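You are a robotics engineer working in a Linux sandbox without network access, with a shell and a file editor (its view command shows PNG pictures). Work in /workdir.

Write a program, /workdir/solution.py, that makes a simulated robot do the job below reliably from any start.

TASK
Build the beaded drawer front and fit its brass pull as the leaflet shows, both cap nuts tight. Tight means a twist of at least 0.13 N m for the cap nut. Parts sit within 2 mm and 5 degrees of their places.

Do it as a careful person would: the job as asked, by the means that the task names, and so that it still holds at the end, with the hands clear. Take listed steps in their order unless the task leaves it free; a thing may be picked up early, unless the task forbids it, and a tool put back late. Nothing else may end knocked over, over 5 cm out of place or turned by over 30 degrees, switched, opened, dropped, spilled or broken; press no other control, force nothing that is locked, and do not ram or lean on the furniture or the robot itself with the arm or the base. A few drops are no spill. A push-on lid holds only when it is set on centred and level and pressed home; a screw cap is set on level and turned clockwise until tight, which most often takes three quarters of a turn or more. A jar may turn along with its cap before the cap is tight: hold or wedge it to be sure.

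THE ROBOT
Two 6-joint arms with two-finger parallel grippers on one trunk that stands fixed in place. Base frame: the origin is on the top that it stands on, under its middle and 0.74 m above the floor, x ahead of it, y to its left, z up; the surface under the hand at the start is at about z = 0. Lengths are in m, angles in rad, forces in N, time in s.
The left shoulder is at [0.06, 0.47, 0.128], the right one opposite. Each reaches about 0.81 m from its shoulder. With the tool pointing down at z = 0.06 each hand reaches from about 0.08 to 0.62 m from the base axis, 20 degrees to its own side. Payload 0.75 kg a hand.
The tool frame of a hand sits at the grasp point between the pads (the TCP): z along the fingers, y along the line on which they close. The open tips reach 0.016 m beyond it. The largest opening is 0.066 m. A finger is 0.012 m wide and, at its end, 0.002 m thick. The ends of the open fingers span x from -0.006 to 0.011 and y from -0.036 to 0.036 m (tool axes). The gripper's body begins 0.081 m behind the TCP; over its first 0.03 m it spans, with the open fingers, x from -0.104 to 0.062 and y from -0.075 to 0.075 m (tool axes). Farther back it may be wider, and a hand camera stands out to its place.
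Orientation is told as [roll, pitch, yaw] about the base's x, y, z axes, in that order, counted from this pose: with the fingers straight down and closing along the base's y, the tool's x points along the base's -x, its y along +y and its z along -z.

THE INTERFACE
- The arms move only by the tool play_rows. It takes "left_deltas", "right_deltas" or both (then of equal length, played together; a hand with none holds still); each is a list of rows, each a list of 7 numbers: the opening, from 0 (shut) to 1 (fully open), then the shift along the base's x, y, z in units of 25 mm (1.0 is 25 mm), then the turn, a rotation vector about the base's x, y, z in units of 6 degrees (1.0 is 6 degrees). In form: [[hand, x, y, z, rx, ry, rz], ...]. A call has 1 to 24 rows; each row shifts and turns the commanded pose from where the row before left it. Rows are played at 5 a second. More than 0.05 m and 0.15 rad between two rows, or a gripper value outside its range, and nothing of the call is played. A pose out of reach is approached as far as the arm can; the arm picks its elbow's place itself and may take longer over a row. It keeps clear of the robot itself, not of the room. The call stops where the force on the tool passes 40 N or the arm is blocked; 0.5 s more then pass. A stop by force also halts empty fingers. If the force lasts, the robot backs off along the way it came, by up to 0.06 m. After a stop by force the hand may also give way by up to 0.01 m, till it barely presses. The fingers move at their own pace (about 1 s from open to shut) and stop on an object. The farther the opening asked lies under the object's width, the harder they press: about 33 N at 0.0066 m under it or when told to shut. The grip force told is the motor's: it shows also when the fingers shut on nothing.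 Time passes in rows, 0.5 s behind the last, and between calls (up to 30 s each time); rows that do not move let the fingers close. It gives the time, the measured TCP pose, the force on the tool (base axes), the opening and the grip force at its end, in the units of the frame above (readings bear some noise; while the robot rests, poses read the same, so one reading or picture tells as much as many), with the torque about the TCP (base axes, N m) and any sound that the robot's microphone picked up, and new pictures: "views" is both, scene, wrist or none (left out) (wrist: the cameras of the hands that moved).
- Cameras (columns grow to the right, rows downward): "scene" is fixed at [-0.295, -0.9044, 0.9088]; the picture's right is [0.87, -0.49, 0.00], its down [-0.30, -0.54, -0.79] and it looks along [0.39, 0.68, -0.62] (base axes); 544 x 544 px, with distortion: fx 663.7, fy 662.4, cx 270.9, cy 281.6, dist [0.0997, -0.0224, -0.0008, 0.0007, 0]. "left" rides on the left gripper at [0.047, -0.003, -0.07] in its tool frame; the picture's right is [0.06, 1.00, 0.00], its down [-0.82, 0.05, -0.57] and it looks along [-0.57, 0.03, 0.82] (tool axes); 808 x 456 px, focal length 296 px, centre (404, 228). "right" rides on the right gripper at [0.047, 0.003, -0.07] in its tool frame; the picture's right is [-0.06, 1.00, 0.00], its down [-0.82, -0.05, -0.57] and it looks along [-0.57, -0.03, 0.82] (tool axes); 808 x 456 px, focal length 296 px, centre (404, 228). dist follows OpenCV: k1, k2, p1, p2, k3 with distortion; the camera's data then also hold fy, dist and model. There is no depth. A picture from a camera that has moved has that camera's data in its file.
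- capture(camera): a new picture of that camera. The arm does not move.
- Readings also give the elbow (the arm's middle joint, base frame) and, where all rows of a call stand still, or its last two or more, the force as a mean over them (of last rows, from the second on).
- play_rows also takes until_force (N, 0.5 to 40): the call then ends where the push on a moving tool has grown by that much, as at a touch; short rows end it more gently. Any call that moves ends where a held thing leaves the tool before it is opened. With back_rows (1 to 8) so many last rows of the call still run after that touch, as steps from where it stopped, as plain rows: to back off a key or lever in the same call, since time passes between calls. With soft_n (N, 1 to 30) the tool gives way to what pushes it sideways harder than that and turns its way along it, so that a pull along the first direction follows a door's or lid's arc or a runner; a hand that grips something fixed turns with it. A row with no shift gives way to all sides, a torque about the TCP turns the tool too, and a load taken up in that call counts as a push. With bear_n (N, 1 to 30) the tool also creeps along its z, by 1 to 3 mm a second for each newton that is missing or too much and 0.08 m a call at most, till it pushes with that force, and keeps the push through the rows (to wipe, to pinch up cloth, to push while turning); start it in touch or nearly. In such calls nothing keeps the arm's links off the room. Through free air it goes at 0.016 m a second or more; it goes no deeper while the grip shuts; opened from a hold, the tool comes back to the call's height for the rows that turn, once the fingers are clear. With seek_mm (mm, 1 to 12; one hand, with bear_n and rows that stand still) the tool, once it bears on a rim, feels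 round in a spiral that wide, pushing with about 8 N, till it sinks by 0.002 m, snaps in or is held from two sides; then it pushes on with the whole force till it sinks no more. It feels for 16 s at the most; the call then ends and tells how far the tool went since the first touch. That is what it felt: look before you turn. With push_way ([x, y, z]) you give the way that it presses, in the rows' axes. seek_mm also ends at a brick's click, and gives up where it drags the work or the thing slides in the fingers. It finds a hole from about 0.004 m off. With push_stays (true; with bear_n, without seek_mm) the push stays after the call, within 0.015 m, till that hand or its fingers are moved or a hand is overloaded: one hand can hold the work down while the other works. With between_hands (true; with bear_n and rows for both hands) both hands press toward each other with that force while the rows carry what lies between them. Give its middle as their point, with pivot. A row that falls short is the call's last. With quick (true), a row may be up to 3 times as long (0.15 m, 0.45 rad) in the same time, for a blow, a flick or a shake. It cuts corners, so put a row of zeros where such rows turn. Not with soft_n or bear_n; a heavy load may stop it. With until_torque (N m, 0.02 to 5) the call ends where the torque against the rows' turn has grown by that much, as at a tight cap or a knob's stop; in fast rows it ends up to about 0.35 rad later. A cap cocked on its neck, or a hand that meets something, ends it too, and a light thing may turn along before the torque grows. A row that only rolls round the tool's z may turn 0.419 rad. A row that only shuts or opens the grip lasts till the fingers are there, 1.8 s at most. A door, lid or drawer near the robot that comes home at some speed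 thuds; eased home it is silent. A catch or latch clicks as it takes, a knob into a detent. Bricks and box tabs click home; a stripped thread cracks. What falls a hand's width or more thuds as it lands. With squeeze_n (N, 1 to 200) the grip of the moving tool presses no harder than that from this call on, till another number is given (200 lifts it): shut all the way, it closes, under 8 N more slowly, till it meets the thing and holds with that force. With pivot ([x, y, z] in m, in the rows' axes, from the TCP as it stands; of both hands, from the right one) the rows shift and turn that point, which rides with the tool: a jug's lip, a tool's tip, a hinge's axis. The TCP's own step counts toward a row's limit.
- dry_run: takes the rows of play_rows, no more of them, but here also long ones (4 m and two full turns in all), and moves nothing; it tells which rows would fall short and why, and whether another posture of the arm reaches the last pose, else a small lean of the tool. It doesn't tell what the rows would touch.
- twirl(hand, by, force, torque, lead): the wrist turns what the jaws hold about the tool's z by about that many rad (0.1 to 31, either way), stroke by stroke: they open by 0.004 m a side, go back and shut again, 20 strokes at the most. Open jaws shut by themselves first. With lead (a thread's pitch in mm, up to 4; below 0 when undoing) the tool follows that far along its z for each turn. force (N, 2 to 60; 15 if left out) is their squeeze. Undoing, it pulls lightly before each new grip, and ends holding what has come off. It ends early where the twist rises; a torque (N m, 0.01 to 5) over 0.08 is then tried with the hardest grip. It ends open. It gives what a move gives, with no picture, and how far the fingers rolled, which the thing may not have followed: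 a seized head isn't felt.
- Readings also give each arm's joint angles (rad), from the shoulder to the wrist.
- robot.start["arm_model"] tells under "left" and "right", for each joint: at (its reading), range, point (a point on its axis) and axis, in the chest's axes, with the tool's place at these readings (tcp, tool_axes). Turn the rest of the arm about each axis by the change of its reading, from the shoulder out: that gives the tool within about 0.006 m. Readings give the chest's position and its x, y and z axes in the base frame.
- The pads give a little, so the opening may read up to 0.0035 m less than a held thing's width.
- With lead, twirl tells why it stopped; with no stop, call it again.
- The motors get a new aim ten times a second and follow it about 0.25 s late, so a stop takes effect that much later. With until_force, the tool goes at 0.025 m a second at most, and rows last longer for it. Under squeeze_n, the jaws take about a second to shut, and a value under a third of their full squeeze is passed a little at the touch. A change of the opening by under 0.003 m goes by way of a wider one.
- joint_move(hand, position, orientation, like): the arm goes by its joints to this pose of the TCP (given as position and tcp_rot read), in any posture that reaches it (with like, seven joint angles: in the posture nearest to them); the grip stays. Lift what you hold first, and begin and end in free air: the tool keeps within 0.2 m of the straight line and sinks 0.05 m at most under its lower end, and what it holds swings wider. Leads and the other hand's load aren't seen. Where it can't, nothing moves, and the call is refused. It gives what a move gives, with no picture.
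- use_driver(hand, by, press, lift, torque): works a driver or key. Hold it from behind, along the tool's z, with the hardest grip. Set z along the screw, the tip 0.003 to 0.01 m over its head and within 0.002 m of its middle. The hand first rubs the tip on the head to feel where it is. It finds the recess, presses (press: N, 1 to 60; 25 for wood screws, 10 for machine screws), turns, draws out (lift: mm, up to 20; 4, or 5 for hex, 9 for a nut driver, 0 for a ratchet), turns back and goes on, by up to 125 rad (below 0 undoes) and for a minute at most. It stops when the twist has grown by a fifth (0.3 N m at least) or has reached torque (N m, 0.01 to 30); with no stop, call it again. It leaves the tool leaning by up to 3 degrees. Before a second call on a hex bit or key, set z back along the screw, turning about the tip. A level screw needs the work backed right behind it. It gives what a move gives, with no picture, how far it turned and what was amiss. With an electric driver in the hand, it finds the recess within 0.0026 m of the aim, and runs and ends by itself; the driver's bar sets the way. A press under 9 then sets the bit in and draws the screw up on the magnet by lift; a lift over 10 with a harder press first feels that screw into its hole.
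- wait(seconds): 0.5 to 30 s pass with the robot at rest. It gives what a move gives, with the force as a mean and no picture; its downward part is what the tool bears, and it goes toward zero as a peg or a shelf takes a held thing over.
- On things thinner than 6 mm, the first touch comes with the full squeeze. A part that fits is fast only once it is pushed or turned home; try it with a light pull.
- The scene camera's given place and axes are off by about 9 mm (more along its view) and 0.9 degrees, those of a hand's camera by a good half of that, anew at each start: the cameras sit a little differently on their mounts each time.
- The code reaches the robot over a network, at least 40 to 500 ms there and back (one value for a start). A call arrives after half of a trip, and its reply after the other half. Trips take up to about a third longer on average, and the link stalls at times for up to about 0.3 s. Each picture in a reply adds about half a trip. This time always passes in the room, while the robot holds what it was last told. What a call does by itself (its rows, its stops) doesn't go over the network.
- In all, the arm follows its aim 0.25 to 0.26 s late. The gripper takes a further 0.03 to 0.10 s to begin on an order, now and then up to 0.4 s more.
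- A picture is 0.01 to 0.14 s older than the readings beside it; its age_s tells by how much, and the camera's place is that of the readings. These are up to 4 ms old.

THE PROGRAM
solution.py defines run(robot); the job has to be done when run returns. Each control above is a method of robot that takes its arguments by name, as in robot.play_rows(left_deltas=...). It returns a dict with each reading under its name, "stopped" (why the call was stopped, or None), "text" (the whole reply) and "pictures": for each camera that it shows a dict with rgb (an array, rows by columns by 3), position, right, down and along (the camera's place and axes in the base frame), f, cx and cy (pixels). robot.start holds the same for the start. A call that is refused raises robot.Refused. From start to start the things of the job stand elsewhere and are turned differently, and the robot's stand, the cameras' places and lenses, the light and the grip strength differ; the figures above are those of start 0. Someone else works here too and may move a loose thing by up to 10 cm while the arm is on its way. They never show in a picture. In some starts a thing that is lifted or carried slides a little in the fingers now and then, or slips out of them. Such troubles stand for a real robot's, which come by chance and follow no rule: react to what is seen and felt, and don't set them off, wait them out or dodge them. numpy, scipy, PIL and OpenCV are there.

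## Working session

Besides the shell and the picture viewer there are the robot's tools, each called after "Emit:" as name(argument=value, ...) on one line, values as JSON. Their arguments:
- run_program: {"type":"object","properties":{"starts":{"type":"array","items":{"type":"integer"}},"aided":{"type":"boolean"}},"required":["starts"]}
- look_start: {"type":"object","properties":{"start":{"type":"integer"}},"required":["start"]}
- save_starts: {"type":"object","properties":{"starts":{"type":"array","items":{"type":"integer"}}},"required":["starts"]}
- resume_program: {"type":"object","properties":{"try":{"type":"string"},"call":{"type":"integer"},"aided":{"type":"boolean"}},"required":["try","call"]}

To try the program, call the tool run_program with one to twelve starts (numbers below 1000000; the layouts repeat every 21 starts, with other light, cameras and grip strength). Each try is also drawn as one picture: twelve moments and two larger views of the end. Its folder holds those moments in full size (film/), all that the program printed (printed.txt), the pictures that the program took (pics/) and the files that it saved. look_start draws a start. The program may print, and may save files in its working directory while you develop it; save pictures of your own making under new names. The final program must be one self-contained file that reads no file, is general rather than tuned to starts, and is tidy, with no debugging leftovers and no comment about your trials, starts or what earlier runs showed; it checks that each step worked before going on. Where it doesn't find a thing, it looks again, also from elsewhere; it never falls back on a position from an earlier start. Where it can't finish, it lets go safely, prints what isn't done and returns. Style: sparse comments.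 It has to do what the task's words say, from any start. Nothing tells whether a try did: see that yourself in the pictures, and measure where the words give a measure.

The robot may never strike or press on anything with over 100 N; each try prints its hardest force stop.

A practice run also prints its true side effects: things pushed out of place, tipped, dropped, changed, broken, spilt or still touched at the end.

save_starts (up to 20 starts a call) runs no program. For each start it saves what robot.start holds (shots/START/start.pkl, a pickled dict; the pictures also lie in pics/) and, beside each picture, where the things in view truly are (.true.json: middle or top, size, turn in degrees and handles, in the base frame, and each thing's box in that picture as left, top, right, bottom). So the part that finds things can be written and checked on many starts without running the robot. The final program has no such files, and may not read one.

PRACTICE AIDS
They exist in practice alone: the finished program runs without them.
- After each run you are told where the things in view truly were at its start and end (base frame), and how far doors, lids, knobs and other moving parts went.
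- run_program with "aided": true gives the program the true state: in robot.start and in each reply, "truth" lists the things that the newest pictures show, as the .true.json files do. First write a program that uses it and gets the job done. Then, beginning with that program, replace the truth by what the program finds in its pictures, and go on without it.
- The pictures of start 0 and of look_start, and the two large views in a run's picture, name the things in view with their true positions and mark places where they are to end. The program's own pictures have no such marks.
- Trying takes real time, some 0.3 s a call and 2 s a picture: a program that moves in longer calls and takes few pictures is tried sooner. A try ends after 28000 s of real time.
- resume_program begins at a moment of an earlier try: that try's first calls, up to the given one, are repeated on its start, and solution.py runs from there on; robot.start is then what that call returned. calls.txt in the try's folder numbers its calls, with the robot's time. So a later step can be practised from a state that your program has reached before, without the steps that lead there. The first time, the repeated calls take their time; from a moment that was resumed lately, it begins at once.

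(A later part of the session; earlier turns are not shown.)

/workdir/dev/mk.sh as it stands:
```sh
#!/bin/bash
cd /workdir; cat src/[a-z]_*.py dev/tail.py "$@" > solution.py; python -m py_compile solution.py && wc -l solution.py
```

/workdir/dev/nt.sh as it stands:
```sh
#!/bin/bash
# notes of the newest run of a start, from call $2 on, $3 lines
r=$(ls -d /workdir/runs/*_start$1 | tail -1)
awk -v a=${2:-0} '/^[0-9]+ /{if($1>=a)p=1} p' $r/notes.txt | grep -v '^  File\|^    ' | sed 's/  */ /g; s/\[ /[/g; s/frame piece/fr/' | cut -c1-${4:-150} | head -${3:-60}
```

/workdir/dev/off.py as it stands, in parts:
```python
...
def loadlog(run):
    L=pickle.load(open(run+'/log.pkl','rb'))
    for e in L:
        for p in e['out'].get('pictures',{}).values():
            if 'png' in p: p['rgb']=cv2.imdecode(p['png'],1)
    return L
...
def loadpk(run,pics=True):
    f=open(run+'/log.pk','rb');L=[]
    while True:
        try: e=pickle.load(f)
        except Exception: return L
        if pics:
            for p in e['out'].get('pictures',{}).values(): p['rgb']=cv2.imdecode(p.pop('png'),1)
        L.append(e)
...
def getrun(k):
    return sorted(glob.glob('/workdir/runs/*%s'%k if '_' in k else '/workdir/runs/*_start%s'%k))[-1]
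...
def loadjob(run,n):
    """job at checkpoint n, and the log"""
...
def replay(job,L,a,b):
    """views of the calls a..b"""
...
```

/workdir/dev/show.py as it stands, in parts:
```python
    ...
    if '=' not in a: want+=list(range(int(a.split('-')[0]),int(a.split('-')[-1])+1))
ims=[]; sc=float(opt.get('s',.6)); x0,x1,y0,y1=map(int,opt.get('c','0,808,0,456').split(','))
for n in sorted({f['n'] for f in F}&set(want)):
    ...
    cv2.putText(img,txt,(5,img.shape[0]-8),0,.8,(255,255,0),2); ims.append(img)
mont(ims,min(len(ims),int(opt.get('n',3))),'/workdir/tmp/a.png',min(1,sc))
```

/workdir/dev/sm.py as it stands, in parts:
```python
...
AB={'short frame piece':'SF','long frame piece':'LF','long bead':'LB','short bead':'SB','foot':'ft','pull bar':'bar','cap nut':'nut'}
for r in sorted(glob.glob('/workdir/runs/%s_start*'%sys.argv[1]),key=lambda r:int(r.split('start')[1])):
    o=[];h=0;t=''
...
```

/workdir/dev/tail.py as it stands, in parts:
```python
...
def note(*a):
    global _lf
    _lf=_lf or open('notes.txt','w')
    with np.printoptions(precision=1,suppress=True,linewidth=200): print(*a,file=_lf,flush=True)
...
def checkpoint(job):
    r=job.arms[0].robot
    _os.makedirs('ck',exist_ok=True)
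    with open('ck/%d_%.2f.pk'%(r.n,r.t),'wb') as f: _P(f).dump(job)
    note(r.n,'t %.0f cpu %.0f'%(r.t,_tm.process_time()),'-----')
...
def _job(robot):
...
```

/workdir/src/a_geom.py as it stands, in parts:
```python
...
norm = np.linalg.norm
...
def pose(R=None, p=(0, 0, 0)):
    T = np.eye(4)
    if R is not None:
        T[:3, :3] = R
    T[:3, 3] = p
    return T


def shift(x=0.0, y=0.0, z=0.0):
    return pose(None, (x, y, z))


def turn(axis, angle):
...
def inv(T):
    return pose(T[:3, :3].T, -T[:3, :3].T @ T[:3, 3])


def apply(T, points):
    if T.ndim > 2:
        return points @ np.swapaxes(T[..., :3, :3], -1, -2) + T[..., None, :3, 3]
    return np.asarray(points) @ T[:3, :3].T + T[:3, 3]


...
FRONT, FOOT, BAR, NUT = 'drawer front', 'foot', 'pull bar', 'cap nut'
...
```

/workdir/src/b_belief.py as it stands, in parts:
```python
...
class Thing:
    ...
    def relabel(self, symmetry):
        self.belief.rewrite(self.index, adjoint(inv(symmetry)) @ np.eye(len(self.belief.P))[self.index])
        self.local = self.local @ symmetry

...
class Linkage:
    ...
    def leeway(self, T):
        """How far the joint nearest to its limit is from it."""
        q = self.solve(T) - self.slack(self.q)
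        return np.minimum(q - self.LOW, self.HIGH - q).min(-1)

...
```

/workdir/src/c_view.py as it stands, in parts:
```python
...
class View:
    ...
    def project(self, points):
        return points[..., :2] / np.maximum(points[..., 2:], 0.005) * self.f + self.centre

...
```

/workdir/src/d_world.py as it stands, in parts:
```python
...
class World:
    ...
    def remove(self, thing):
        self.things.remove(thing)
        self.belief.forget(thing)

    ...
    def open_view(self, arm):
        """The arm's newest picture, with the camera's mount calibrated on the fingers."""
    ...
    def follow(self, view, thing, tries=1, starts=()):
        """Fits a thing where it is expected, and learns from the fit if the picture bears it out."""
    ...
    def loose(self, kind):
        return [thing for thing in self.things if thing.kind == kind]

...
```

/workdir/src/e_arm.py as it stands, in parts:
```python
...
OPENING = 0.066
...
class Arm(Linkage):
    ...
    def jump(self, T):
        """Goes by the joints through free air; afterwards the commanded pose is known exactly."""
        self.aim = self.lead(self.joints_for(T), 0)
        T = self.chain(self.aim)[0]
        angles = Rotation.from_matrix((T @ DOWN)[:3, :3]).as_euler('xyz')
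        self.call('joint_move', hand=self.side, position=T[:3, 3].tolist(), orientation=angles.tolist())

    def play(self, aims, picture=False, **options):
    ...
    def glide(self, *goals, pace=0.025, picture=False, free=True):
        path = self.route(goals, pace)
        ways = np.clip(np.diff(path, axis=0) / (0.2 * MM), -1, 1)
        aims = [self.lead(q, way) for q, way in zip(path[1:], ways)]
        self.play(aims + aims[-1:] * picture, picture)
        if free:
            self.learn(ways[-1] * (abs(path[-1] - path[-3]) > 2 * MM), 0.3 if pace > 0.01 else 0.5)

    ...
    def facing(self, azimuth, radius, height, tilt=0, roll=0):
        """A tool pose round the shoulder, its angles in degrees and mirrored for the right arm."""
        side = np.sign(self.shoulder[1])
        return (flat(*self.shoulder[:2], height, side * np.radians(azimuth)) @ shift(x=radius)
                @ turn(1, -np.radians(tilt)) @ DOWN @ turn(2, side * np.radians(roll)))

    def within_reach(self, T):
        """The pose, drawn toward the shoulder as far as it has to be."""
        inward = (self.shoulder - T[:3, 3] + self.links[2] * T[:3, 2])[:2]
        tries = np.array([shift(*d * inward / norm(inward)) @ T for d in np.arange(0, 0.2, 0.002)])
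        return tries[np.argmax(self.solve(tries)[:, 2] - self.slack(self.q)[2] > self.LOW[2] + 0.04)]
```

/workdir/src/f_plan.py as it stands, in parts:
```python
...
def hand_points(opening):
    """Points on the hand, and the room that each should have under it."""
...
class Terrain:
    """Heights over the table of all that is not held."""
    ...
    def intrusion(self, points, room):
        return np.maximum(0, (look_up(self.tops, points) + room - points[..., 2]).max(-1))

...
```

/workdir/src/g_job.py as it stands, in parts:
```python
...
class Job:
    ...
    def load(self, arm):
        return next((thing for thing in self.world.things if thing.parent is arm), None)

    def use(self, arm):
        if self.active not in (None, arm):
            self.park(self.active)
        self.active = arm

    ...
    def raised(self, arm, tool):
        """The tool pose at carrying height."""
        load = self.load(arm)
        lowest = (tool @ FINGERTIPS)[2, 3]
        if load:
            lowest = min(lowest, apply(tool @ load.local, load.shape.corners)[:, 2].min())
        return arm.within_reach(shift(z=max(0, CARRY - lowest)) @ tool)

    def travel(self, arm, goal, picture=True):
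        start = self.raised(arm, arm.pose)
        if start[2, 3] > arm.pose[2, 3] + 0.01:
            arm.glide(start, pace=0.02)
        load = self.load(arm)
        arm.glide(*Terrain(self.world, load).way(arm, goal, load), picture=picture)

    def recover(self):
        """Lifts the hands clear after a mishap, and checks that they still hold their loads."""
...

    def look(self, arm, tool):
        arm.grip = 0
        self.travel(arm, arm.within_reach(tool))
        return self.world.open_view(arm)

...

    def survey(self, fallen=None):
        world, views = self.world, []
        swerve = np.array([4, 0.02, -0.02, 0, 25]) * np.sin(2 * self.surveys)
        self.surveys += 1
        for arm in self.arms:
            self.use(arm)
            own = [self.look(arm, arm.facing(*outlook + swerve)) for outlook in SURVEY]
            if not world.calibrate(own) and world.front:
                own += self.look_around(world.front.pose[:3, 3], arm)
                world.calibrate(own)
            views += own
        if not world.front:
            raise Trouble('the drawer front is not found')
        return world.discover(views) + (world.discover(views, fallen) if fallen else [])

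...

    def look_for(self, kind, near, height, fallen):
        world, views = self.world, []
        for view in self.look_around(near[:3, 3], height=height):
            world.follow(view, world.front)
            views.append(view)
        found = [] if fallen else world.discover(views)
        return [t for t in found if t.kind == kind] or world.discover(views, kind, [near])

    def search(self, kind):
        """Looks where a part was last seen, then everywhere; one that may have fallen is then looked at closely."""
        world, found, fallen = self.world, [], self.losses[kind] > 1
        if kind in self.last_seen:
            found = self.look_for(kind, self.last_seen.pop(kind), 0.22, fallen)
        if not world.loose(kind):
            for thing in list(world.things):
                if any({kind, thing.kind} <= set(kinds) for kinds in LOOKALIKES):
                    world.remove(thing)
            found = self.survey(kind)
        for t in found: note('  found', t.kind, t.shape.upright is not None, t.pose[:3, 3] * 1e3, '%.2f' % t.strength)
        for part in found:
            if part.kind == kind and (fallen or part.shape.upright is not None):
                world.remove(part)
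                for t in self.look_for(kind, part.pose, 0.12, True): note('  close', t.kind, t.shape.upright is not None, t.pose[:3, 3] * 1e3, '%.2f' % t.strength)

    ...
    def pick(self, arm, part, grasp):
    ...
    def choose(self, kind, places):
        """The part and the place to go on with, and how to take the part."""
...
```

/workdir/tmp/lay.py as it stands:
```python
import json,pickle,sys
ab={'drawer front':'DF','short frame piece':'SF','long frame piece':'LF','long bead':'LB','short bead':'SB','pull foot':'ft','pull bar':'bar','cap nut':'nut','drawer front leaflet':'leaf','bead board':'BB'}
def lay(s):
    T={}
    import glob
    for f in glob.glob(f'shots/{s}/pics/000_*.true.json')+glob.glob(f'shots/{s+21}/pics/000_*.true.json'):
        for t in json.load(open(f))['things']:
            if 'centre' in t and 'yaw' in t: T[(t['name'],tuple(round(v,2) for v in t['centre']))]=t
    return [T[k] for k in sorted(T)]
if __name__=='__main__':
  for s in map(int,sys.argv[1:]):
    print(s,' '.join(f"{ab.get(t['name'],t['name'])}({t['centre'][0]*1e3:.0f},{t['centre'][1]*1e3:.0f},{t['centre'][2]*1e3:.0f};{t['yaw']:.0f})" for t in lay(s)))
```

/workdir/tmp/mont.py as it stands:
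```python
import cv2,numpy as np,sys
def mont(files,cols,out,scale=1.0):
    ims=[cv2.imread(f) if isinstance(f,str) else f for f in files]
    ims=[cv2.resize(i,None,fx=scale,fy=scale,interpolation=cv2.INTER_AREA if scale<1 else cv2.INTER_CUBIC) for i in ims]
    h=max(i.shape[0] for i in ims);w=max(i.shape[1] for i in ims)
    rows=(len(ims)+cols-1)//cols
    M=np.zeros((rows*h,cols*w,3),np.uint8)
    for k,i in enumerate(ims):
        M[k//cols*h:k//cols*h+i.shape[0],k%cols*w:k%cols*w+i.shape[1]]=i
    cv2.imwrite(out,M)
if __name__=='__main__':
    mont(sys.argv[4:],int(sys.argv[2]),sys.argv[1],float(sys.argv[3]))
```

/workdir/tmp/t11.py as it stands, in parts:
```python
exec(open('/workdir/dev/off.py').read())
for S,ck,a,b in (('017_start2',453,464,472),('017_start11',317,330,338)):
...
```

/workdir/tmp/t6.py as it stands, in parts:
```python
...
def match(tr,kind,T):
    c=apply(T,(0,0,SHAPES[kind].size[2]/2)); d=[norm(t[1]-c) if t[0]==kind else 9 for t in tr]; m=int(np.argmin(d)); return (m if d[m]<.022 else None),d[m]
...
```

Emit:
run_program(starts=[9,7], aided=true)

```text
start 9: the program ran to its end; ended at 1958 s after 576 calls; force stops 0; side effects: none; picture: runs/018_start9/film.png
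truly, at the start (base frame, m): drawer front middle [0.33, 0.145, 0.031], turned -90.0 degrees; short frame piece middle [0.246, 0.446, 0.013], turned -91.0 degrees; long frame piece middle [0.386, 0.443, 0.013], turned -91.0 degrees; long bead middle [0.468, -0.155, 0.017], turned -90.0 degrees; short bead middle [0.388, -0.095, 0.017], turned -90.0 degrees; pull foot middle [0.202, -0.047, 0.01], turned 89.0 degrees; short frame piece middle [0.316, 0.444, 0.013], turned -91.0 degrees; long frame piece middle [0.456, 0.441, 0.013], turned -91.0 degrees; long bead middle [0.428, -0.155, 0.017], turned -90.0 degrees; short bead middle [0.388, -0.215, 0.017], turned -90.0 degrees; pull foot middle [0.093, -0.108, 0.01], turned -170.0 degrees; pull bar middle [0.33, -0.155, 0.017], turned -90.0 degrees; cap nut middle [0.262, -0.183, 0.013], turned -90.0 degrees; cap nut middle [0.262, -0.243, 0.013], turned -90.0 degrees; bead board middle [0.36, -0.155, 0.007], turned -90.0 degrees; blue pyjama top middle [0.324, -0.4, 0.029]
truly, at the end (base frame, m): drawer front middle [0.403, 0.148, 0.031], turned -75.0 degrees; short frame piece middle [0.246, 0.446, 0.013], turned -91.0 degrees; long frame piece middle [0.386, 0.443, 0.013], turned -91.0 degrees; long bead middle [0.254, 0.151, 0.005], turned -94.0 degrees; short bead middle [0.21, -0.116, 0.018], turned 135.0 degrees; pull foot middle [0.198, -0.048, 0.008], turned 97.0 degrees; short frame piece middle [0.316, 0.444, 0.013], turned -91.0 degrees; long frame piece middle [0.456, 0.441, 0.013], turned -91.0 degrees; long bead middle [0.282, 0.148, 0.01], turned -83.0 degrees; short bead middle [0.357, -0.213, 0.011], turned -91.0 degrees; pull foot middle [0.33, 0.154, 0.022], turned -45.0 degrees; pull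 bar middle [0.33, -0.155, 0.017], turned -90.0 degrees; cap nut middle [0.256, -0.171, 0.013], turned -84.0 degrees; cap nut middle [0.316, 0.071, 0.007], turned -180.0 degrees; blue pyjama top middle [0.324, -0.4, 0.029]; bead board middle [0.36, -0.155, 0.007], turned -90.0 degrees

start 7: the program ran to its end; ended at 2830 s after 846 calls; force stops 1, the hardest at 40 N; side effects: none; picture: runs/018_start7/film.png
truly, at the start (base frame, m): drawer front middle [0.33, 0.095, 0.031], turned -90.0 degrees; short frame piece middle [0.243, 0.414, 0.013], turned -93.0 degrees; long frame piece middle [0.383, 0.406, 0.013], turned -93.0 degrees; long bead middle [0.468, -0.206, 0.017], turned -88.0 degrees; short bead middle [0.386, -0.149, 0.017], turned -88.0 degrees; pull foot middle [0.464, 0.108, 0.01], turned -174.0 degrees; short frame piece middle [0.313, 0.41, 0.013], turned -93.0 degrees; long frame piece middle [0.453, 0.402, 0.013], turned -93.0 degrees; long bead middle [0.428, -0.208, 0.017], turned -88.0 degrees; short bead middle [0.391, -0.269, 0.017], turned -88.0 degrees; pull foot middle [0.185, 0.12, 0.01], turned 60.0 degrees; pull bar middle [0.331, -0.212, 0.017], turned -88.0 degrees; cap nut middle [0.264, -0.242, 0.013], turned -88.0 degrees; bead board middle [0.361, -0.21, 0.007], turned -88.0 degrees; blue pyjama top middle [0.324, -0.45, 0.029]; drawer front leaflet middle [0.627, 0.117, 0.133], turned -92.0 degrees
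truly, at the end (base frame, m): drawer front middle [0.332, 0.105, 0.031], turned -90.0 degrees; short frame piece middle [0.243, 0.414, 0.013], turned -93.0 degrees; long frame piece middle [0.383, 0.406, 0.013], turned -93.0 degrees; long bead middle [0.162, -0.055, 0.011], turned -15.0 degrees; short bead middle [0.331, 0.117, 0.037], turned -135.0 degrees; pull foot middle [0.31, 0.178, 0.036], turned 45.0 degrees; short frame piece middle [0.313, 0.41, 0.013], turned -93.0 degrees; long frame piece middle [0.453, 0.402, 0.013], turned -93.0 degrees; long bead middle [0.446, -0.203, 0.013], turned -86.0 degrees; short bead middle [0.334, -0.008, 0.017], turned 1.0 degrees; pull foot middle [0.187, 0.129, 0.008], turned -120.0 degrees; pull bar middle [0.331, -0.211, 0.017], turned -88.0 degrees; cap nut middle [0.343, 0.18, 0.033], turned -119.0 degrees; cap nut middle [0.256, -0.32, 0.013], turned 47.0 degrees; blue pyjama top middle [0.324, -0.45, 0.029]; frame board middle [0.348, 0.408, 0.005], turned -93.0 degrees
```

```bash
cd /workdir; bash dev/nt.sh 9 20 400 110 | grep -v "grasp \[\|look \|-----" | head -120
```

```text
27 pick long bead right cost 1.7 [426.3 -159.8 4.7] tilt -30 x 0 
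DROP long bead 0 28 leeway 0.54
37 TROUBLE dropped
 TRUE [468. -155. 17.] -90.0 tilt 0
 TRUE [430. -155. 15.] -80.0 tilt 108
 found long bead True [432.8 -156.2 9. ] 0.87
 TRUE [468. -155. 17.] -90.0 tilt 0
 TRUE [430. -155. 15.] -80.0 tilt 108
 close long bead True [433.5 -155.5 7.1] 0.92
55 pick long bead right cost 1.6 [467.3 -157.8 5.7] tilt -30 x 0 
64 put True [286.9 143.7 12. ] w 8.2
RIGHTED?
 TRUE [284. 147. 105.] -90.0 tilt 0
 TRUE [430. -155. 15.] -80.0 tilt 108
DROP long bead 0 -28 leeway -0.10
73 TROUBLE dropped
 TRUE [255. 151. 5.] -94.0 tilt 90
 TRUE [430. -155. 15.] -80.0 tilt 108
 found long bead False [505.3 -84.2 7.9] 0.63
 TRUE [255. 151. 5.] -94.0 tilt 90
 TRUE [430. -155. 15.] -80.0 tilt 108
95 pick long bead right cost 2.2 [433.4 -155.6 7.1] tilt 0 x -25 TOPPLED
 round 33.067574
118 put True [376.9 144.2 12. ] w 8.2
RIGHTED?
 TRUE [255. 151. 5.] -94.0 tilt 90
 TRUE [374. 147. 99.] -90.0 tilt 1
 down [0.2 0.3 -4.9]
 TRUE [254. 151. 5.] -94.0 tilt 90
 TRUE [283. 148. 10.] -83.0 tilt 82
126 pick short bead right cost 0.6 [389.1 -215.8 5.6] tilt -10 x 0 
DROP short bead 0 -28 leeway 0.29
137 TROUBLE dropped
 TRUE [388. -95. 17.] -90.0 tilt 0
 TRUE [357. -213. 11.] -90.0 tilt 90
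 found short bead True [388.3 -95.3 0.6] 0.83
 TRUE [388. -95. 17.] -90.0 tilt 0
 TRUE [357. -213. 11.] -90.0 tilt 90
 close short bead True [489.7 -8. 4.3] 0.67
154 pick short bead right cost 0.6 [386.8 -99.3 4.3] tilt -10 x 0 
163 put True [332.5 39. 12. ] w 8.0
RIGHTED?
 TRUE [331. 40. 99.] 180.0 tilt 1
 TRUE [357. -213. 11.] -90.0 tilt 90
 down [-0.2 1.5 2.9]
 TRUE [210. -116. 18.] 135.0 tilt 14
 TRUE [357. -213. 11.] -91.0 tilt 90
178 pick foot left cost 0.3 [203.5 -48.7 1.2] tilt 0 x 0 
DROP foot 1 48 leeway 0.49
191 TROUBLE dropped
 TRUE [198. -48. 8.] 97.0 tilt 90
 TRUE [93. -108. 10.] -170.0 tilt 0
 found foot True [200.7 -50.5 0.2] 0.63
 TRUE [198. -48. 8.] 97.0 tilt 90
 TRUE [93. -108. 10.] -170.0 tilt 0
 close foot False [203.6 -53.2 4.9] 0.64
209 pick foot left cost 0.2 [203.6 -53.2 4.9] tilt -10 x 0 
214 TROUBLE the grip missed the foot
 TRUE [198. -48. 8.] 97.0 tilt 90
 TRUE [93. -108. 10.] -170.0 tilt 0
 found foot True [200.5 -49.1 0.5] 0.66
 TRUE [198. -48. 8.] 97.0 tilt 90
 TRUE [93. -108. 10.] -170.0 tilt 0
 close foot True [503.4 36.8 5.1] 0.59
231 pick foot left cost 0.5 [95.6 -110.6 1.2] tilt 10 x 0 
239 put True [332.1 95.8 26. ] w 14.8
RIGHTED?
 TRUE [198. -48. 8.] 97.0 tilt 90
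 TRUE [328. 97. 99.] -90.0 tilt 1
 down [1.1 1.1 -4.1]
 TRUE [198. -48. 8.] 97.0 tilt 90
 TRUE [330. 154. 22.] -45.0 tilt 0
250 pick cap nut right cost 4.8 [264.6 -184.4 7.4] tilt 20 x -2 
DROP cap nut 1 48 leeway 0.72
267 TROUBLE dropped
 TRUE [256. -171. 13.] -84.0 tilt 0
 TRUE [262. -243. 13.] -90.0 tilt 0
 found cap nut False [258.9 -173.4 8.4] 0.86
 TRUE [256. -171. 13.] -84.0 tilt 0
 TRUE [262. -243. 13.] -90.0 tilt 0
 close cap nut True [312.1 114.2 27.1] 0.85
 close long bead False [508.3 -147.9 2.4] 0.66
285 pick cap nut left cost 10.2 [312.1 114.2 27.1] tilt -35 x 0 TOPPLED
289 TROUBLE the cap nut is not where it was
 TRUE [256. -171. 13.] -84.0 tilt 0
 TRUE [262. -243. 13.] -90.0 tilt 0
 found cap nut False [259.4 -170.5 6.5] 0.86
 TRUE [256. -171. 13.] -84.0 tilt 0
 TRUE [262. -243. 13.] -90.0 tilt 0
 close cap nut True [315.3 118.7 29.1] 0.92
308 pick cap nut left cost 7.4 [315.3 118.7 29.1] tilt -40 x 0 TOPPLED
313 TROUBLE the cap nut is not where it was
 TRUE [256. -171. 13.] -84.0 tilt 0
 TRUE [262. -243. 13.] -90.0 tilt 0
 found cap nut False [259.9 -168.4 7.7] 0.85
 TRUE [256. -171. 13.] -84.0 tilt 0
 TRUE [262. -243. 13.] -90.0 tilt 0
 close cap nut True [315.8 120.5 28.3] 0.86
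333 pick cap nut left cost 6.8 [315.8 120.5 28.3] tilt -35 x 0 TOPPLED
337 TROUBLE the cap nut is not where it was
 TRUE [256. -171. 13.] -84.0 tilt 0
 TRUE [262. -243. 13.] -90.0 tilt 0
 found cap nut False [259.6 -167.5 8. ] 0.85
 TRUE [256. -171. 13.] -84.0 tilt 0
 TRUE [262. -243. 13.] -90.0 tilt 0
 close cap nut True [317.7 121.5 28.1] 0.83
356 pick cap nut left cost 11.7 [317.7 121.5 28.1] tilt -10 x 0 TOPPLED
360 TROUBLE the cap nut is not where it was
 TRUE [256. -171. 13.] -84.0 tilt 0
 TRUE [262. -243. 13.] -90.0 tilt 0
 found cap nut False [259.2 -166.5 9.3] 0.85
 TRUE [256. -171. 13.] -84.0 tilt 0
 TRUE [262. -243. 13.] -90.0 tilt 0
 close cap nut True [313.5 119.2 29. ] 0.79
379 pick cap nut left cost 7.3 [313.5 119.2 29. ] tilt -40 x 0 TOPPLED
383 TROUBLE the cap nut is not where it was
 TRUE [256. -171. 13.] -84.0 tilt 0
 TRUE [262. -243. 13.] -90.0 tilt 0
 found cap nut False [258.9 -170.4 6.6] 0.85
 TRUE [256. -171. 13.] -84.0 tilt 0
```

```bash
cd /workdir; cat > tmp/cn.py <<'EOF'
import sys,re
AB={'short frame piece':'SF','long frame piece':'LF','long bead':'LB','short bead':'SB','cap nut':'nut','the ':'','TROUBLE':'!!','is not where it was':'gone'}
run=sys.argv[1]; a=int(sys.argv[2]); b=int(sys.argv[3]); out=[]; n=0; last=None; cur=[]
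for l in open('/workdir/runs/%s/notes.txt'%run):
    m=re.match(r'(\d+) ',l)
    if m: n=int(m[1])
    if not a<=n<=b or re.match(r'\s*(grasp|look) |.*-----',l): continue
    l=re.sub(r'(\d)\.\d?(?=[\s\]])',r'\1',re.sub(r'\s+',' ',l.strip()).replace('[ ','[').replace(' ]',']')) if 'TRUE' in l or 'found' in l or 'close' in l or 'pick' in l or 'put' in l else l.strip()
    for k,v in AB.items(): l=l.replace(k,v)
    if l.startswith('TRUE'): cur.append(l[5:]); continue
    if cur:
        new=[c for c in cur if c not in (last or [])]
        if new: out.append('{'+'; '.join(new)+'}')
        last=cur+(last or [])[:4]; cur=[]
    out.append(('\n' if m and 'pick' in l else '')+l[:90])
print(' | '.join(out))
EOF
python tmp/cn.py 018_start9 400 999; echo; python tmp/cn.py 018_start7 27 999 | cut -c1-620
```

```text
402 pick nut left cost 12 [313 114 27] tilt 5 x 0 TOPPLED | 406 !! nut gone | {[256 -171 13] -84 tilt 0; [262 -243 13] -90 tilt 0} | found nut False [259 -167 8] 0.84 | close nut True [316 118 29] 0.78 | 
426 pick nut left cost 7 [316 118 29] tilt -25 x 0 TOPPLED | 429 !! nut gone | found nut False [259 -166 9] 0.85 | close nut True [315 123 28] 0.81 | 
448 pick nut left cost 8 [315 123 28] tilt 5 x 0 TOPPLED | 453 !! nut gone | found nut False [259 -168 7] 0.85 | close nut True [315 121 29] 0.81 | 
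473 pick nut left cost 6 [315 121 29] tilt -40 x 0 TOPPLED | 477 !! nut gone | found nut False [259 -170 6] 0.86 | close nut True [315 120 27] 0.82 | 
496 pick nut left cost 7 [315 120 27] tilt -25 x 0 TOPPLED | 500 !! nut gone | found nut False [199 -51 0] 0.80 | close nut True [252 -160 8] 0.77 | 
517 pick nut right cost 4 [264 -245 7] tilt 20 x -2 | 526 put False [342 63 26] w 19.8 | down [1.8 1.  2.5] | {[316 71 7] -180 tilt 180} | found nut True [259 -169 6] 0.87 | close nut True [316 118 29] 0.81 | 
547 pick nut left cost 10 [316 118 29] tilt 5 x 0 TOPPLED | 551 !! nut gone | found nut True [259 -168 6] 0.89 | close nut True [315 120 29] 0.79 | 
571 pick nut left cost 4 [315 120 29] tilt -20 x 0 TOPPLED | 576 !! nut gone


27 pick SB right cost 0 [387 -148 4] tilt 0 x 0 | DROP SB 0 28 leeway 0.35 | 39 !! dropped | {[357 -149 11] -92 tilt 90; [391 -269 17] -88 tilt 0} | found SB True [359 -149 8] 0.81 | close SB True [398 -270 3] 0.92 | 
57 pick SB right cost 0 [392 -269 6] tilt 0 x 0 | 66 put True [331 -10 12] w 7.7 | RIGHTED? | {[326 -10 100] 0 tilt 0} | DROP SB 0 28 leeway 0.49 | 72 !! dropped | {[332 -17 17] 2 tilt 90} | found SB True [333 -18 12] 0.90 | close SB True [401 48 25] 0.64 | 
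90 pick SB left cost 1 [401 48 25] tilt -10 x 14 TOPPLED | 94 !! SB gone | found SB False [574 -141 -3] 0.56 | 
114 pick SB right cost 8 [399 -269 3] tilt -20 x 14 TOPPLED | 116 !! SB gone | found SB True [359 -147 4] 0.91 | found SB True [433 -276 2] 0.77 | close SB True [331 -22 22] 0.81 | close SB True [333 -37 23] 0.98 | 
138 pick SB right cost 8 [333 -37 23] tilt 0 x 14 TOPPLED | 142 !! SB gone | found SB True [357 -146 9] 0.84 | close SB True [434 -275 4] 0.72 | 
160 pick SB right cost 6 [331 -22 22] tilt 0 x -14 TOPPLED | 171 !! grip missed SB | {[333 -18 17] 2 tilt 90} | found SB True [332 -19 18] 0.90 | close SB True [327 -20 20] 0.76 | 
190 pick SB left cost 8 [327 -20 20] tilt -10 x 14 TOPPLED | 202 !! grip missed SB | {[334 -8 17] 1 tilt 90} | found SB True [299 269 1] 0.74 | 
221 pick SB right cost 12 [434 -275 4] tilt 0 x 14 TOPPLED | 225 !! SB gone | found SB True [359 -149 2] 0.85 | found SB True [334 -27 25] 0.85 | close SB True [435 -283 7] 0.76 | close SB True [360 -147 3] 0.82 | 
247 pick SB right cost 1 [435 -283 7] tilt 0 x -14 TOPPLED | 250 !! SB gone | found SB True [334 -30 26] 0.86 | close SB True [399 38 21] 0.68 | 
267 pick SB right cost 1 [399 38 21] tilt -20 x -14 TOPPLED | 268 !! SB gone | found SB True [334 -13 28] 0.82 | close SB True [401 54 18] 0.64 | 
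285 pick SB left cost 1 [401 54 18] tilt 0 x 14 TOPPLED | 289 !! SB gone | 
303 pick SB right cost 1 [361 -147 3] tilt 0 x -14 TOPPLED | round 21.685852 | 324 put True [332 -9 12] w 7.6 | RIGHTED? | {[325 -10 101] 180 tilt 0} | down [-0.5  1.1 -0.7] | {[331 118 37] -135 tilt 0} | 
332 pick LB right cost 0 [430 -196 0] tilt 20 x 0 | DROP LB 0 -28 leeway 0.42 | 348 !! dropped | {[468 -206 17] -88 tilt 0; [445 -203 13] -86 tilt 106} | found LB True [448 -204 5] 0.88 | close LB True [447 -202 7] 0.93 | 
366 pick LB right cost 5 [467 -202 2] tilt 20 x 0 | 376 put True [287 95 12] w 7.8 | RIGHTED? | {[283 90 106] -89 tilt 4; [446 -203 13] -86 tilt 106} | down [0.1 2.4 6.8] | 385 !! LB does not come to rest | 393 put True [287 96 12] w 7.9 | RIGHTED? | {[288 87 99] -90 tilt 2} | down [0.9 0.2 1.2] | {[162 -55 11] -15 tilt 0} | 
402 pick nut right cost 4 [255 -300 7] tilt 10 x -3 | DROP nut 1 -42 leeway 0.36 | 417 !! dropped | {[264 -242 13] -88 tilt 0; [256 -320 13] 47 tilt 0} | found nut False [265 -242 8] 0.85 | close nut False [265 -240 7] 0.89 | 
435 pick nut right cost 4 [265 -240 7] tilt -10 x -3 | 437 !! nut gone | {[285 -192 13] -82 tilt 0} | found nut False [287 -191 5] 0.81 | close SB False [102 -49 6] 0.73 | close nut True [286 -191 2] 0.89 | 
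454 pick nut right cost 3 [286 -191 2] tilt -15 x 0 TOPPLED | 461 put True [328 14 36] w 19.5 | down [-0.   0.9 -0.7] | {[320 16 36] 84 tilt 86} | found nut True [321 15 27] 0.78 | close nut True [359 -17 28] 0.61 | 
483 pick nut right cost 2 [359 -17 28] tilt -10 x 0 TOPPLED | 493 !! grip missed nut | found nut True [324 16 28] 0.82 | close nut True [360 -13 24] 0.64 | 
510 pick nut right cost 2 [360 -13 24] tilt -10 x 0 TOPPLED | 513 !! nut gone | found nut True [324 16 27] 0.87 | close nut True [362 -15 27] 0.59 | 
530 pick nut right cost 2 [362 -15 27] tilt -10 x 0 TOPPLED | 539 !! grip missed nut | found nut True [324 16 26] 0.90 | close nut True [187 121 2] 0.50 | 
556 pick nut left cost 2 [187 121 2] tilt 0 x 0 TOPPLED | 564    STOP play_rows stopped in row 3 (left hand): force on tool passed its limit at 40 N | 564 !! stopped in row 3 (left hand): force on tool passed its limit at 40 N (readings are  | 
573 pick nut right cost 4 [254 -301 6] tilt 10 x -3 | 577 !! nut gone | found nut True [321 11 28] 0.91 | close nut True [361 -14 27] 0.71 | 
595 pick nut right cost 2 [361 -14 27] tilt -10 x 0 TOPPLED | 605 !! grip missed nut | found nut True [323 14 27] 0.90 | close nut True [360 -13 25] 0.70 | 
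622 pick nut right cost 2 [360 -13 25] tilt -10 x 0 TOPPLED | 628 !! grip missed nut | found nut True [322 16 27] 0.80 | close nut True [359 -16 28] 0.62 | 
645 pick nut right cost 2 [359 -16 28] tilt -5 x 0 TOPPLED | 653 !! grip missed nut | found nut True [321 16 29] 0.86 | close nut True [358 -16 32] 0.67 | 
670 pick nut right cost 2 [358 -16 32] tilt -10 x 0 TOPPLED | 678 !! grip missed nut | {[256 -320 13] 47 tilt 0} | found nut True [323 16 25] 0.91 | close nut True [359 -15 29] 0.69 | 
695 pick nut right cost 2 [359 -15 29] tilt -10 x 0 TOPPLED | 705 !! grip missed nut | found nut True [324 15 27] 0.86 | close nut True [324 14 26] 0.84 | 
722 pick nut left cost 2 [324 14 26] tilt -15 x 0 TOPPLED | 734 put True [341 167 32] w 19.6 | down [ 1.6 -1.2  1.3] | 
743 pick foot left cost 0 [183 117 2] tilt 0 x 0 | DROP foot 1 -42 leeway 0.50 | 752 !! dropped | {[464 108 10] -174 tilt 0; [187 129 8] -120 tilt 90} | found foot False [345 167 25] 0.61 | close foot True [341 175 29] 0.94 | 
771 pick foot left cost 2 [341 175 29] tilt -20 x 0 TOPPLED | 773 !! foot gone | found foot False [344 179 22] 0.66 | close foot True [354 188 27] 0.74 | 
790 pick foot left cost 2 [354 188 27] tilt -20 x 0 TOPPLED | 792 !! foot gone | found foot True [490 86 2] 0.60 | close foot False [489 91 1] 0.81 | 
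809 pick foot left cost 0 [489 91 1] tilt 0 x 0 | 810 !! foot gone | found foot True [669 402 8] 0.53 | close foot False [664 405 2] 0.80 | 
828 pick foot left cost 0 [461 104 4] tilt -10 x 0 | 836 put True [332 143 26] w 14.6 | RIGHTED? | {[331 144 101] 90 tilt 0} | down [-0.3  1.2 -1.5]
```

```bash
cd /workdir; cat > dev/pic.py <<'EOF'
exec(open('/workdir/dev/off.py').read())
run=getrun(sys.argv[1]); L=loadpk(run,False)
opt=dict(a.split('=') for a in sys.argv[2:] if '=' in a); want=[]
for a in sys.argv[2:]:
    if '=' not in a: want+=list(range(int(a.split('-')[0]),int(a.split('-')[-1])+1))
ims=[]; sc=float(opt.get('s',.5)); x0,x1,y0,y1=map(int,opt.get('c','0,808,0,456').split(','))
for e in L:
    if e['n'] in want:
        for h,p in e['out']['pictures'].items():
            im=cv2.imdecode(p['png'],1)[y0:y1,x0:x1,::-1]; im=cv2.resize(im,None,fx=sc,fy=sc,interpolation=cv2.INTER_AREA if sc<1 else cv2.INTER_CUBIC)
            cv2.putText(im,'%d%s'%(e['n'],h[0]),(5,im.shape[0]-8),0,.6,(255,255,0),2); ims.append(im)
mont(ims,min(len(ims),int(opt.get('n',3))),'/workdir/tmp/a.png',1)
EOF
python dev/pic.py 018_start7 470-483 s=.55
```

```text
(no output)
```

View /workdir/tmp/a.png

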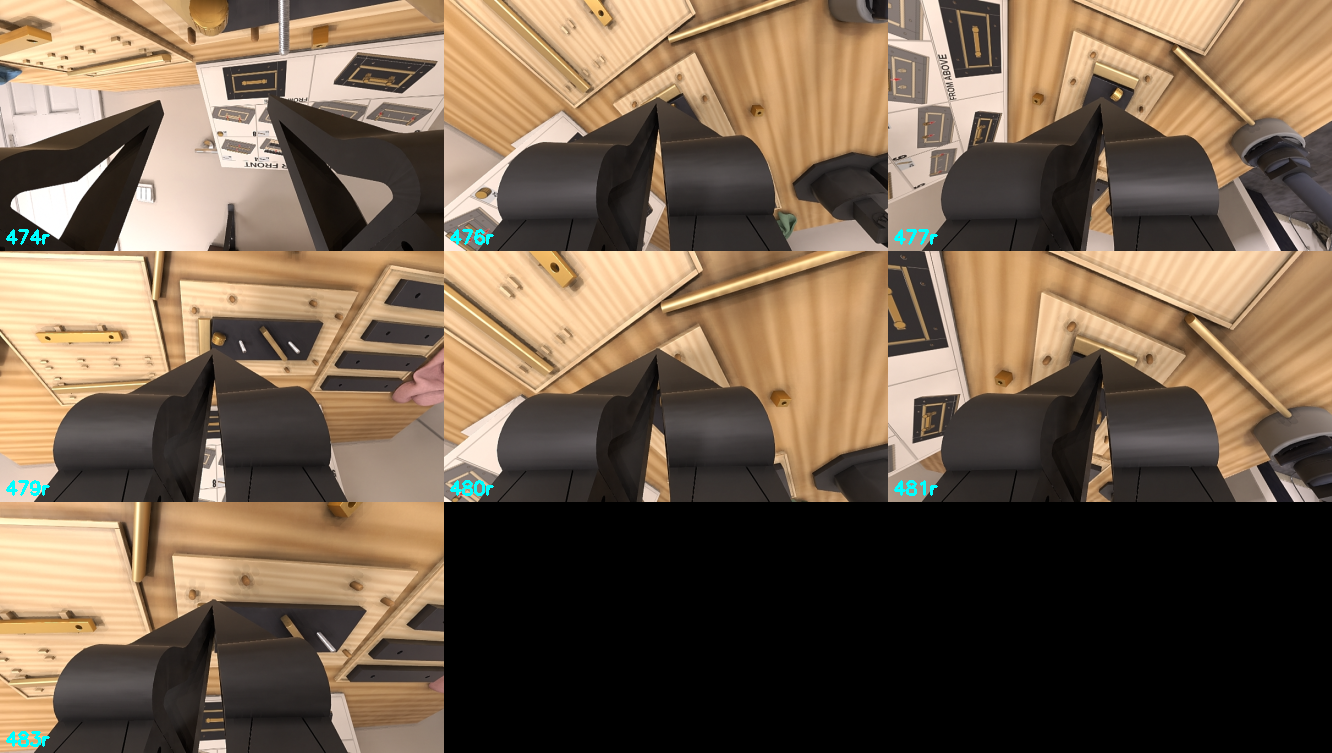

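```bash
cd /workdir; python - <<'EOF'
p='/workdir/src/g_job.py'; s=open(p).read()
a=s.index("    def look(self, arm, tool):"); b=s.index("    def survey(self")
s=s[:a]+'''    def look(self, arm, tool, grip=0):
        arm.grip = 0 if self.load(arm) else grip
        self.travel(arm, arm.within_reach(tool))
        return self.world.open_view(arm)

    def look_around(self, point, arm=None, close=False):
        """Views of a point from three sides."""
        arm = arm or min(self.arms, key=lambda arm: norm(arm.shoulder - point) - 0.05 * (arm is self.active))
        self.use(arm)
        x, y = (point - arm.shoulder)[:2]
        azimuth, radius = np.degrees(np.arctan2(y, x)) * np.sign(arm.shoulder[1]), np.hypot(x, y)
        reach = np.clip(radius, 0.2, 0.58 if close else 0.5)
        points, room = hand_points(OPENING)
        for roll in (-90, 0, 90):
            tool = arm.facing(azimuth, reach, 0.105 if close else 0.22, 150 * max(0, radius - reach), roll)
            tool = tool @ shift(x=0.02)
            rise = Terrain(self.world, self.load(arm)).intrusion(apply(tool, points), room + 0.01)
            yield self.look(arm, shift(z=min(rise, 0.06)) @ tool, close)

'''+s[b:]
s=s.replace("def look_for(self, kind, near, height, fallen):","def look_for(self, kind, near, close, fallen):").replace("height=height","close=close").replace("0.22, fallen)","False, fallen)").replace("0.12, True)","True, True)")
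open(p,'w').write(s)
EOF
cat > dev/r5.py <<'EOF'
# practice harness: collects labelled views of fallen parts
import random
def run(robot):
    S=int(_os.getcwd().split('start')[-1].split('_')[0]); rnd=random.Random(S)
    job=_job(robot); W=job.world; steps={s[0]:s for s in job.steps}
    def things(arm):
        T=arm.reply.get('truth') or []; return T['things'] if isinstance(T,dict) else T
    for kind in (FOOT,NUT,'short bead',FOOT,NUT,'long bead','short bead',BAR):
        try:
            if not W.loose(kind): continue
            part,j,(c,arm,sym,g)=job.choose(kind,steps[kind][1]); part.relabel(sym); job.pick(arm,part,g)
            arm.glide(job.raised(arm,arm.pose))
            if rnd.random()<.5:
                job.travel(arm,job.raised(arm,shift(*(W.front.pose[:3,3]-part.pose[:3,3])*[rnd.uniform(.5,1),rnd.uniform(.4,1),0])@arm.pose),False)
            axis=0 if 'bead' in kind else 1; deg=rnd.choice([-1,1])*(rnd.uniform(0,12) if axis==0 or kind==BAR else rnd.uniform(15,45))
            T=arm.pose@turn(axis,np.radians(deg))
            if arm.leeway(T)<.05: T=arm.pose@turn(axis,-np.radians(deg))
            arm.glide(T); arm.grip=1; at=part.pose; W.remove(part)
            try: arm.play([arm.aim]*4)
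            except Trouble: pass
            arm.jump(arm.pose); checkpoint(job); n0=arm.robot.n; seen=[]
            for v in job.look_around(at[:3,3],arm): W.follow(v,W.front); seen+=things(arm)
            name={'foot':'pull foot'}.get(kind,kind)
            c=[t for t in seen if t['name']==name]
            t=min(c,key=lambda t:norm(np.array(t['centre'][:2])-at[:2,3])+.2*any(norm(o.pose[:2,3]-t['centre'][:2])<.012 and t['tilt']<5 for o in W.loose(kind))); n1=arm.robot.n
            for v in job.look_around(np.array(t['centre'])+[rnd.gauss(0,.004),rnd.gauss(0,.004),0],None,True): W.follow(v,W.front)
            note('SAMPLE',repr(dict(kind=kind,n0=n0,n1=n1,n2=arm.robot.n,at=at.round(4).tolist(),centre=t['centre'],yaw=t['yaw'],tilt=t['tilt'])))
        except Exception as e:
            note('EXC',repr(e))
            try: job.recover()
            except Trouble: pass
EOF
dev/mk.sh dev/r5.py
```

```text
1959 solution.py
```

Emit:
run_program(starts=[2,11,14], aided=true)

```text
start 2: the program ran to its end; ended at 661 s after 227 calls; force stops 0; side effects: none; picture: runs/019_start2/film.png
truly, at the start (base frame, m): drawer front middle [0.335, 0.141, 0.031], turned -88.0 degrees; short frame piece middle [0.232, 0.455, 0.013], turned -95.0 degrees; long frame piece middle [0.372, 0.443, 0.013], turned -95.0 degrees; long bead middle [0.468, -0.155, 0.017], turned -90.0 degrees; short bead middle [0.388, -0.095, 0.017], turned -90.0 degrees; pull foot middle [0.199, 0.183, 0.01], turned -112.0 degrees; short frame piece middle [0.302, 0.449, 0.013], turned -95.0 degrees; long frame piece middle [0.442, 0.437, 0.013], turned -95.0 degrees; long bead middle [0.428, -0.155, 0.017], turned -90.0 degrees; short bead middle [0.388, -0.215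, 0.017], turned -90.0 degrees; pull foot middle [0.105, -0.174, 0.01], turned -109.0 degrees; pull bar middle [0.33, -0.155, 0.017], turned -90.0 degrees; cap nut middle [0.278, -0.197, 0.013], turned -128.0 degrees; cap nut middle [0.29, -0.24, 0.013], turned -26.0 degrees; bead board middle [0.36, -0.155, 0.007], turned -90.0 degrees; frame board middle [0.337, 0.446, 0.005], turned -95.0 degrees
truly, at the end (base frame, m): drawer front middle [0.335, 0.141, 0.031], turned -88.0 degrees; short frame piece middle [0.232, 0.455, 0.013], turned -95.0 degrees; long frame piece middle [0.372, 0.443, 0.013], turned -95.0 degrees; long bead middle [0.468, -0.155, 0.017], turned -90.0 degrees; short bead middle [0.384, -0.093, 0.018], turned -91.0 degrees; pull foot middle [0.194, 0.149, 0.008], turned -12.0 degrees; short frame piece middle [0.302, 0.449, 0.013], turned -95.0 degrees; long frame piece middle [0.442, 0.437, 0.013], turned -95.0 degrees; long bead middle [0.394, -0.008, 0.021], turned -116.0 degrees; short bead middle [0.374, -0.215, 0.014], turned -90.0 degrees; pull foot middle [0.09, -0.214, 0.008], turned -109.0 degrees; pull bar middle [0.33, -0.156, 0.017], turned -89.0 degrees; cap nut middle [0.286, -0.196, 0.013], turned -139.0 degrees; cap nut middle [0.33, 0.011, 0.019], turned -41.0 degrees; bead board middle [0.36, -0.155, 0.007], turned -90.0 degrees; blue pyjama top middle [0.324, -0.4, 0.029]

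start 11: the program ran to its end; ended at 679 s after 228 calls; force stops 0; side effects: none; picture: runs/019_start11/film.png
truly, at the start (base frame, m): drawer front middle [0.324, 0.016, 0.031], turned -3.0 degrees; short frame piece middle [0.14, 0.291, 0.007], turned -91.0 degrees; long frame piece middle [0.395, 0.295, 0.013], turned -90.0 degrees; long bead middle [0.474, -0.3, 0.017], turned -90.0 degrees; short bead middle [0.393, -0.241, 0.017], turned -90.0 degrees; pull foot middle [0.134, -0.087, 0.01], turned -27.0 degrees; short frame piece middle [0.325, 0.295, 0.013], turned -90.0 degrees; long frame piece middle [0.465, 0.295, 0.013], turned -90.0 degrees; long bead middle [0.434, -0.301, 0.017], turned -90.0 degrees; short bead middle [0.394, -0.361, 0.017], turned -90.0 degrees; pull foot middle [0.364, -0.395, 0.016], turned 20.0 degrees; pull bar middle [0.336, -0.301, 0.017], turned -90.0 degrees; cap nut middle [0.268, -0.329, 0.013], turned -90.0 degrees; cap nut middle [0.268, -0.389, 0.013], turned -90.0 degrees; drawer front leaflet middle [0.652, 0.004, 0.133], turned -87.0 degrees; frame board middle [0.36, 0.295, 0.005], turned -90.0 degrees
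truly, at the end (base frame, m): drawer front middle [0.324, 0.016, 0.031], turned -3.0 degrees; short frame piece middle [0.14, 0.291, 0.007], turned -91.0 degrees; long frame piece middle [0.395, 0.295, 0.013], turned -90.0 degrees; long bead middle [0.372, -0.203, 0.013], turned -92.0 degrees; short bead middle [0.397, -0.042, 0.017], turned 176.0 degrees; pull foot middle [0.14, -0.075, 0.01], turned -22.0 degrees; short frame piece middle [0.325, 0.295, 0.013], turned -90.0 degrees; long frame piece middle [0.465, 0.295, 0.013], turned -90.0 degrees; short bead middle [0.409, -0.36, 0.013], turned -90.0 degrees; pull foot middle [0.357, 0.009, 0.034], turned 131.0 degrees; pull bar middle [0.313, -0.096, 0.004], turned -170.0 degrees; cap nut middle [0.27, -0.359, 0.013], turned -83.0 degrees; cap nut middle [0.307, -0.117, 0.007], turned -64.0 degrees; bead board middle [0.366, -0.301, 0.007], turned -90.0 degrees; fingertip towel middle [0.454, 0.529, 0.019]; frame board middle [0.36, 0.295, 0.005], turned -90.0 degrees

start 14: the program ran to its end; ended at 630 s after 203 calls; force stops 0; side effects: none; picture: runs/019_start14/film.png
truly, at the start (base frame, m): drawer front middle [0.294, 0.091, 0.031], turned -87.0 degrees; short frame piece middle [0.117, 0.183, 0.007], turned 120.0 degrees; long frame piece middle [0.346, 0.409, 0.013], turned -90.0 degrees; long bead middle [0.418, -0.205, 0.017], turned -90.0 degrees; short bead middle [0.338, -0.145, 0.017], turned -90.0 degrees; pull foot middle [0.151, -0.176, 0.01], turned 149.0 degrees; short frame piece middle [0.214, 0.416, 0.013], turned 82.0 degrees; long frame piece middle [0.416, 0.409, 0.013], turned -90.0 degrees; long bead middle [0.378, -0.205, 0.017], turned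 -90.0 degrees; short bead middle [0.338, -0.265, 0.017], turned -90.0 degrees; pull foot middle [0.537, -0.198, 0.01], turned 30.0 degrees; pull bar middle [0.28, -0.205, 0.017], turned -90.0 degrees; cap nut middle [0.212, -0.233, 0.013], turned -90.0 degrees; cap nut middle [0.212, -0.293, 0.013], turned -90.0 degrees; bead board middle [0.31, -0.205, 0.007], turned -90.0 degrees; drawer front leaflet middle [0.569, 0.144, 0.133], turned -89.0 degrees
truly, at the end (base frame, m): drawer front middle [0.294, 0.091, 0.031], turned -87.0 degrees; short frame piece middle [0.117, 0.183, 0.007], turned 120.0 degrees; long frame piece middle [0.346, 0.409, 0.013], turned -90.0 degrees; long bead middle [0.357, 0.019, 0.022], turned -82.0 degrees; short bead middle [0.205, -0.057, 0.016], turned 36.0 degrees; pull foot middle [0.295, 0.022, 0.034], turned -109.0 degrees; short frame piece middle [0.214, 0.416, 0.013], turned 82.0 degrees; long frame piece middle [0.416, 0.409, 0.013], turned -90.0 degrees; long bead middle [0.378, -0.205, 0.017], turned -90.0 degrees; short bead middle [0.341, -0.265, 0.017], turned -90.0 degrees; pull foot middle [0.537, -0.198, 0.01], turned 30.0 degrees; pull bar middle [0.279, -0.205, 0.017], turned -90.0 degrees; cap nut middle [0.213, -0.25, 0.013], turned -94.0 degrees; cap nut middle [0.244, 0.001, 0.022], turned 3.0 degrees; bead board middle [0.31, -0.205, 0.007], turned -90.0 degrees; blue pyjama top middle [0.274, -0.45, 0.029]
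```

```bash
cd /workdir; grep -h EXC runs/019*/notes.txt; cat > tmp/s1.py <<'EOF'
exec(open('/workdir/dev/off.py').read())
def samples(pat='019'):
    for run in sorted(glob.glob('/workdir/runs/%s_start*'%pat)):
        for l in open(run+'/notes.txt'):
            if l.startswith('SAMPLE'): d=eval(l[7:]); d['run']=run; d['id']='%s/%d'%(run.split('start')[1],d['n0']); yield d
def views(d):
    job,L=loadjob(d['run'],d['n0']); W=job.world; V=[]
    for v in replay(job,L,d['n0']+1,d['n2']): W.follow(v,W.front); V.append(v)
    return job,[v for v in V if v.n<=d['n1']],[v for v in V if v.n>d['n1']]
if sys.argv[0].endswith('s1.py'):
    ims=[]
    for d in samples():
        job,hi,lo=views(d); print(d['id'],d['kind'],d['centre'],d['yaw'],d['tilt'],'moved %.0f'%(1e3*norm(np.array(d['at'])[:2,3]-d['centre'][:2])))
        if d['kind'] in(FOOT,NUT):
            row=[]
            for v in lo:
                u,w=v.project(apply(inv(v.pose),d['centre'])); im=cv2.getRectSubPix(v.rgb[...,::-1].copy(),(70,70),(u,w)); row.append(cv2.resize(im,None,fx=2,fy=2,interpolation=cv2.INTER_CUBIC))
            im=np.hstack(row); cv2.putText(im,'%s %s %d'%(d['id'],d['kind'],d['tilt']),(3,14),0,.5,(255,0,0),1); ims.append(im)
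    mont(ims,3,'/workdir/tmp/a.png',1)
EOF
export OMP_NUM_THREADS=1; python tmp/s1.py
```

```text
11/38 foot [0.357, 0.009, 0.034] 2.0 90 moved 18
11/63 cap nut [0.27, -0.359, 0.013] -83.0 0 moved 18
11/90 short bead [0.363, -0.024, 0.04] -95.0 30 moved 12
11/113 foot [0.14, -0.075, 0.01] -22.0 0 moved 2
11/140 cap nut [0.306, -0.113, 0.007] -66.0 0 moved 25
11/165 long bead [0.364, -0.169, 0.014] -90.0 90 moved 11
11/188 short bead [0.409, -0.36, 0.013] -90.0 116 moved 18
11/215 pull bar [0.313, -0.096, 0.004] -170.0 0 moved 67
14/43 foot [0.292, 0.021, 0.034] -32.0 90 moved 14
14/65 cap nut [0.213, -0.25, 0.013] -94.0 0 moved 8
14/88 short bead [0.341, -0.265, 0.017] -90.0 21 moved 1
14/115 cap nut [0.244, 0.001, 0.022] 3.0 86 moved 45
14/142 long bead [0.357, 0.019, 0.022] -82.0 40 moved 3
14/165 short bead [0.205, -0.057, 0.016] 36.0 88 moved 116
14/190 pull bar [0.279, -0.205, 0.017] -90.0 0 moved 6
2/38 foot [0.194, 0.149, 0.008] -12.0 90 moved 32
2/63 cap nut [0.286, -0.196, 0.013] -139.0 0 moved 6
2/90 short bead [0.375, -0.215, 0.014] -90.0 120 moved 17
2/114 foot [0.09, -0.214, 0.008] -109.0 90 moved 31
2/139 cap nut [0.33, 0.011, 0.019] -41.0 0 moved 6
2/164 long bead [0.393, -0.008, 0.021] -115.0 138 moved 19
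2/191 short bead [0.384, -0.093, 0.018] -92.0 50 moved 10
2/214 pull bar [0.33, -0.156, 0.017] -89.0 0 moved 4
```

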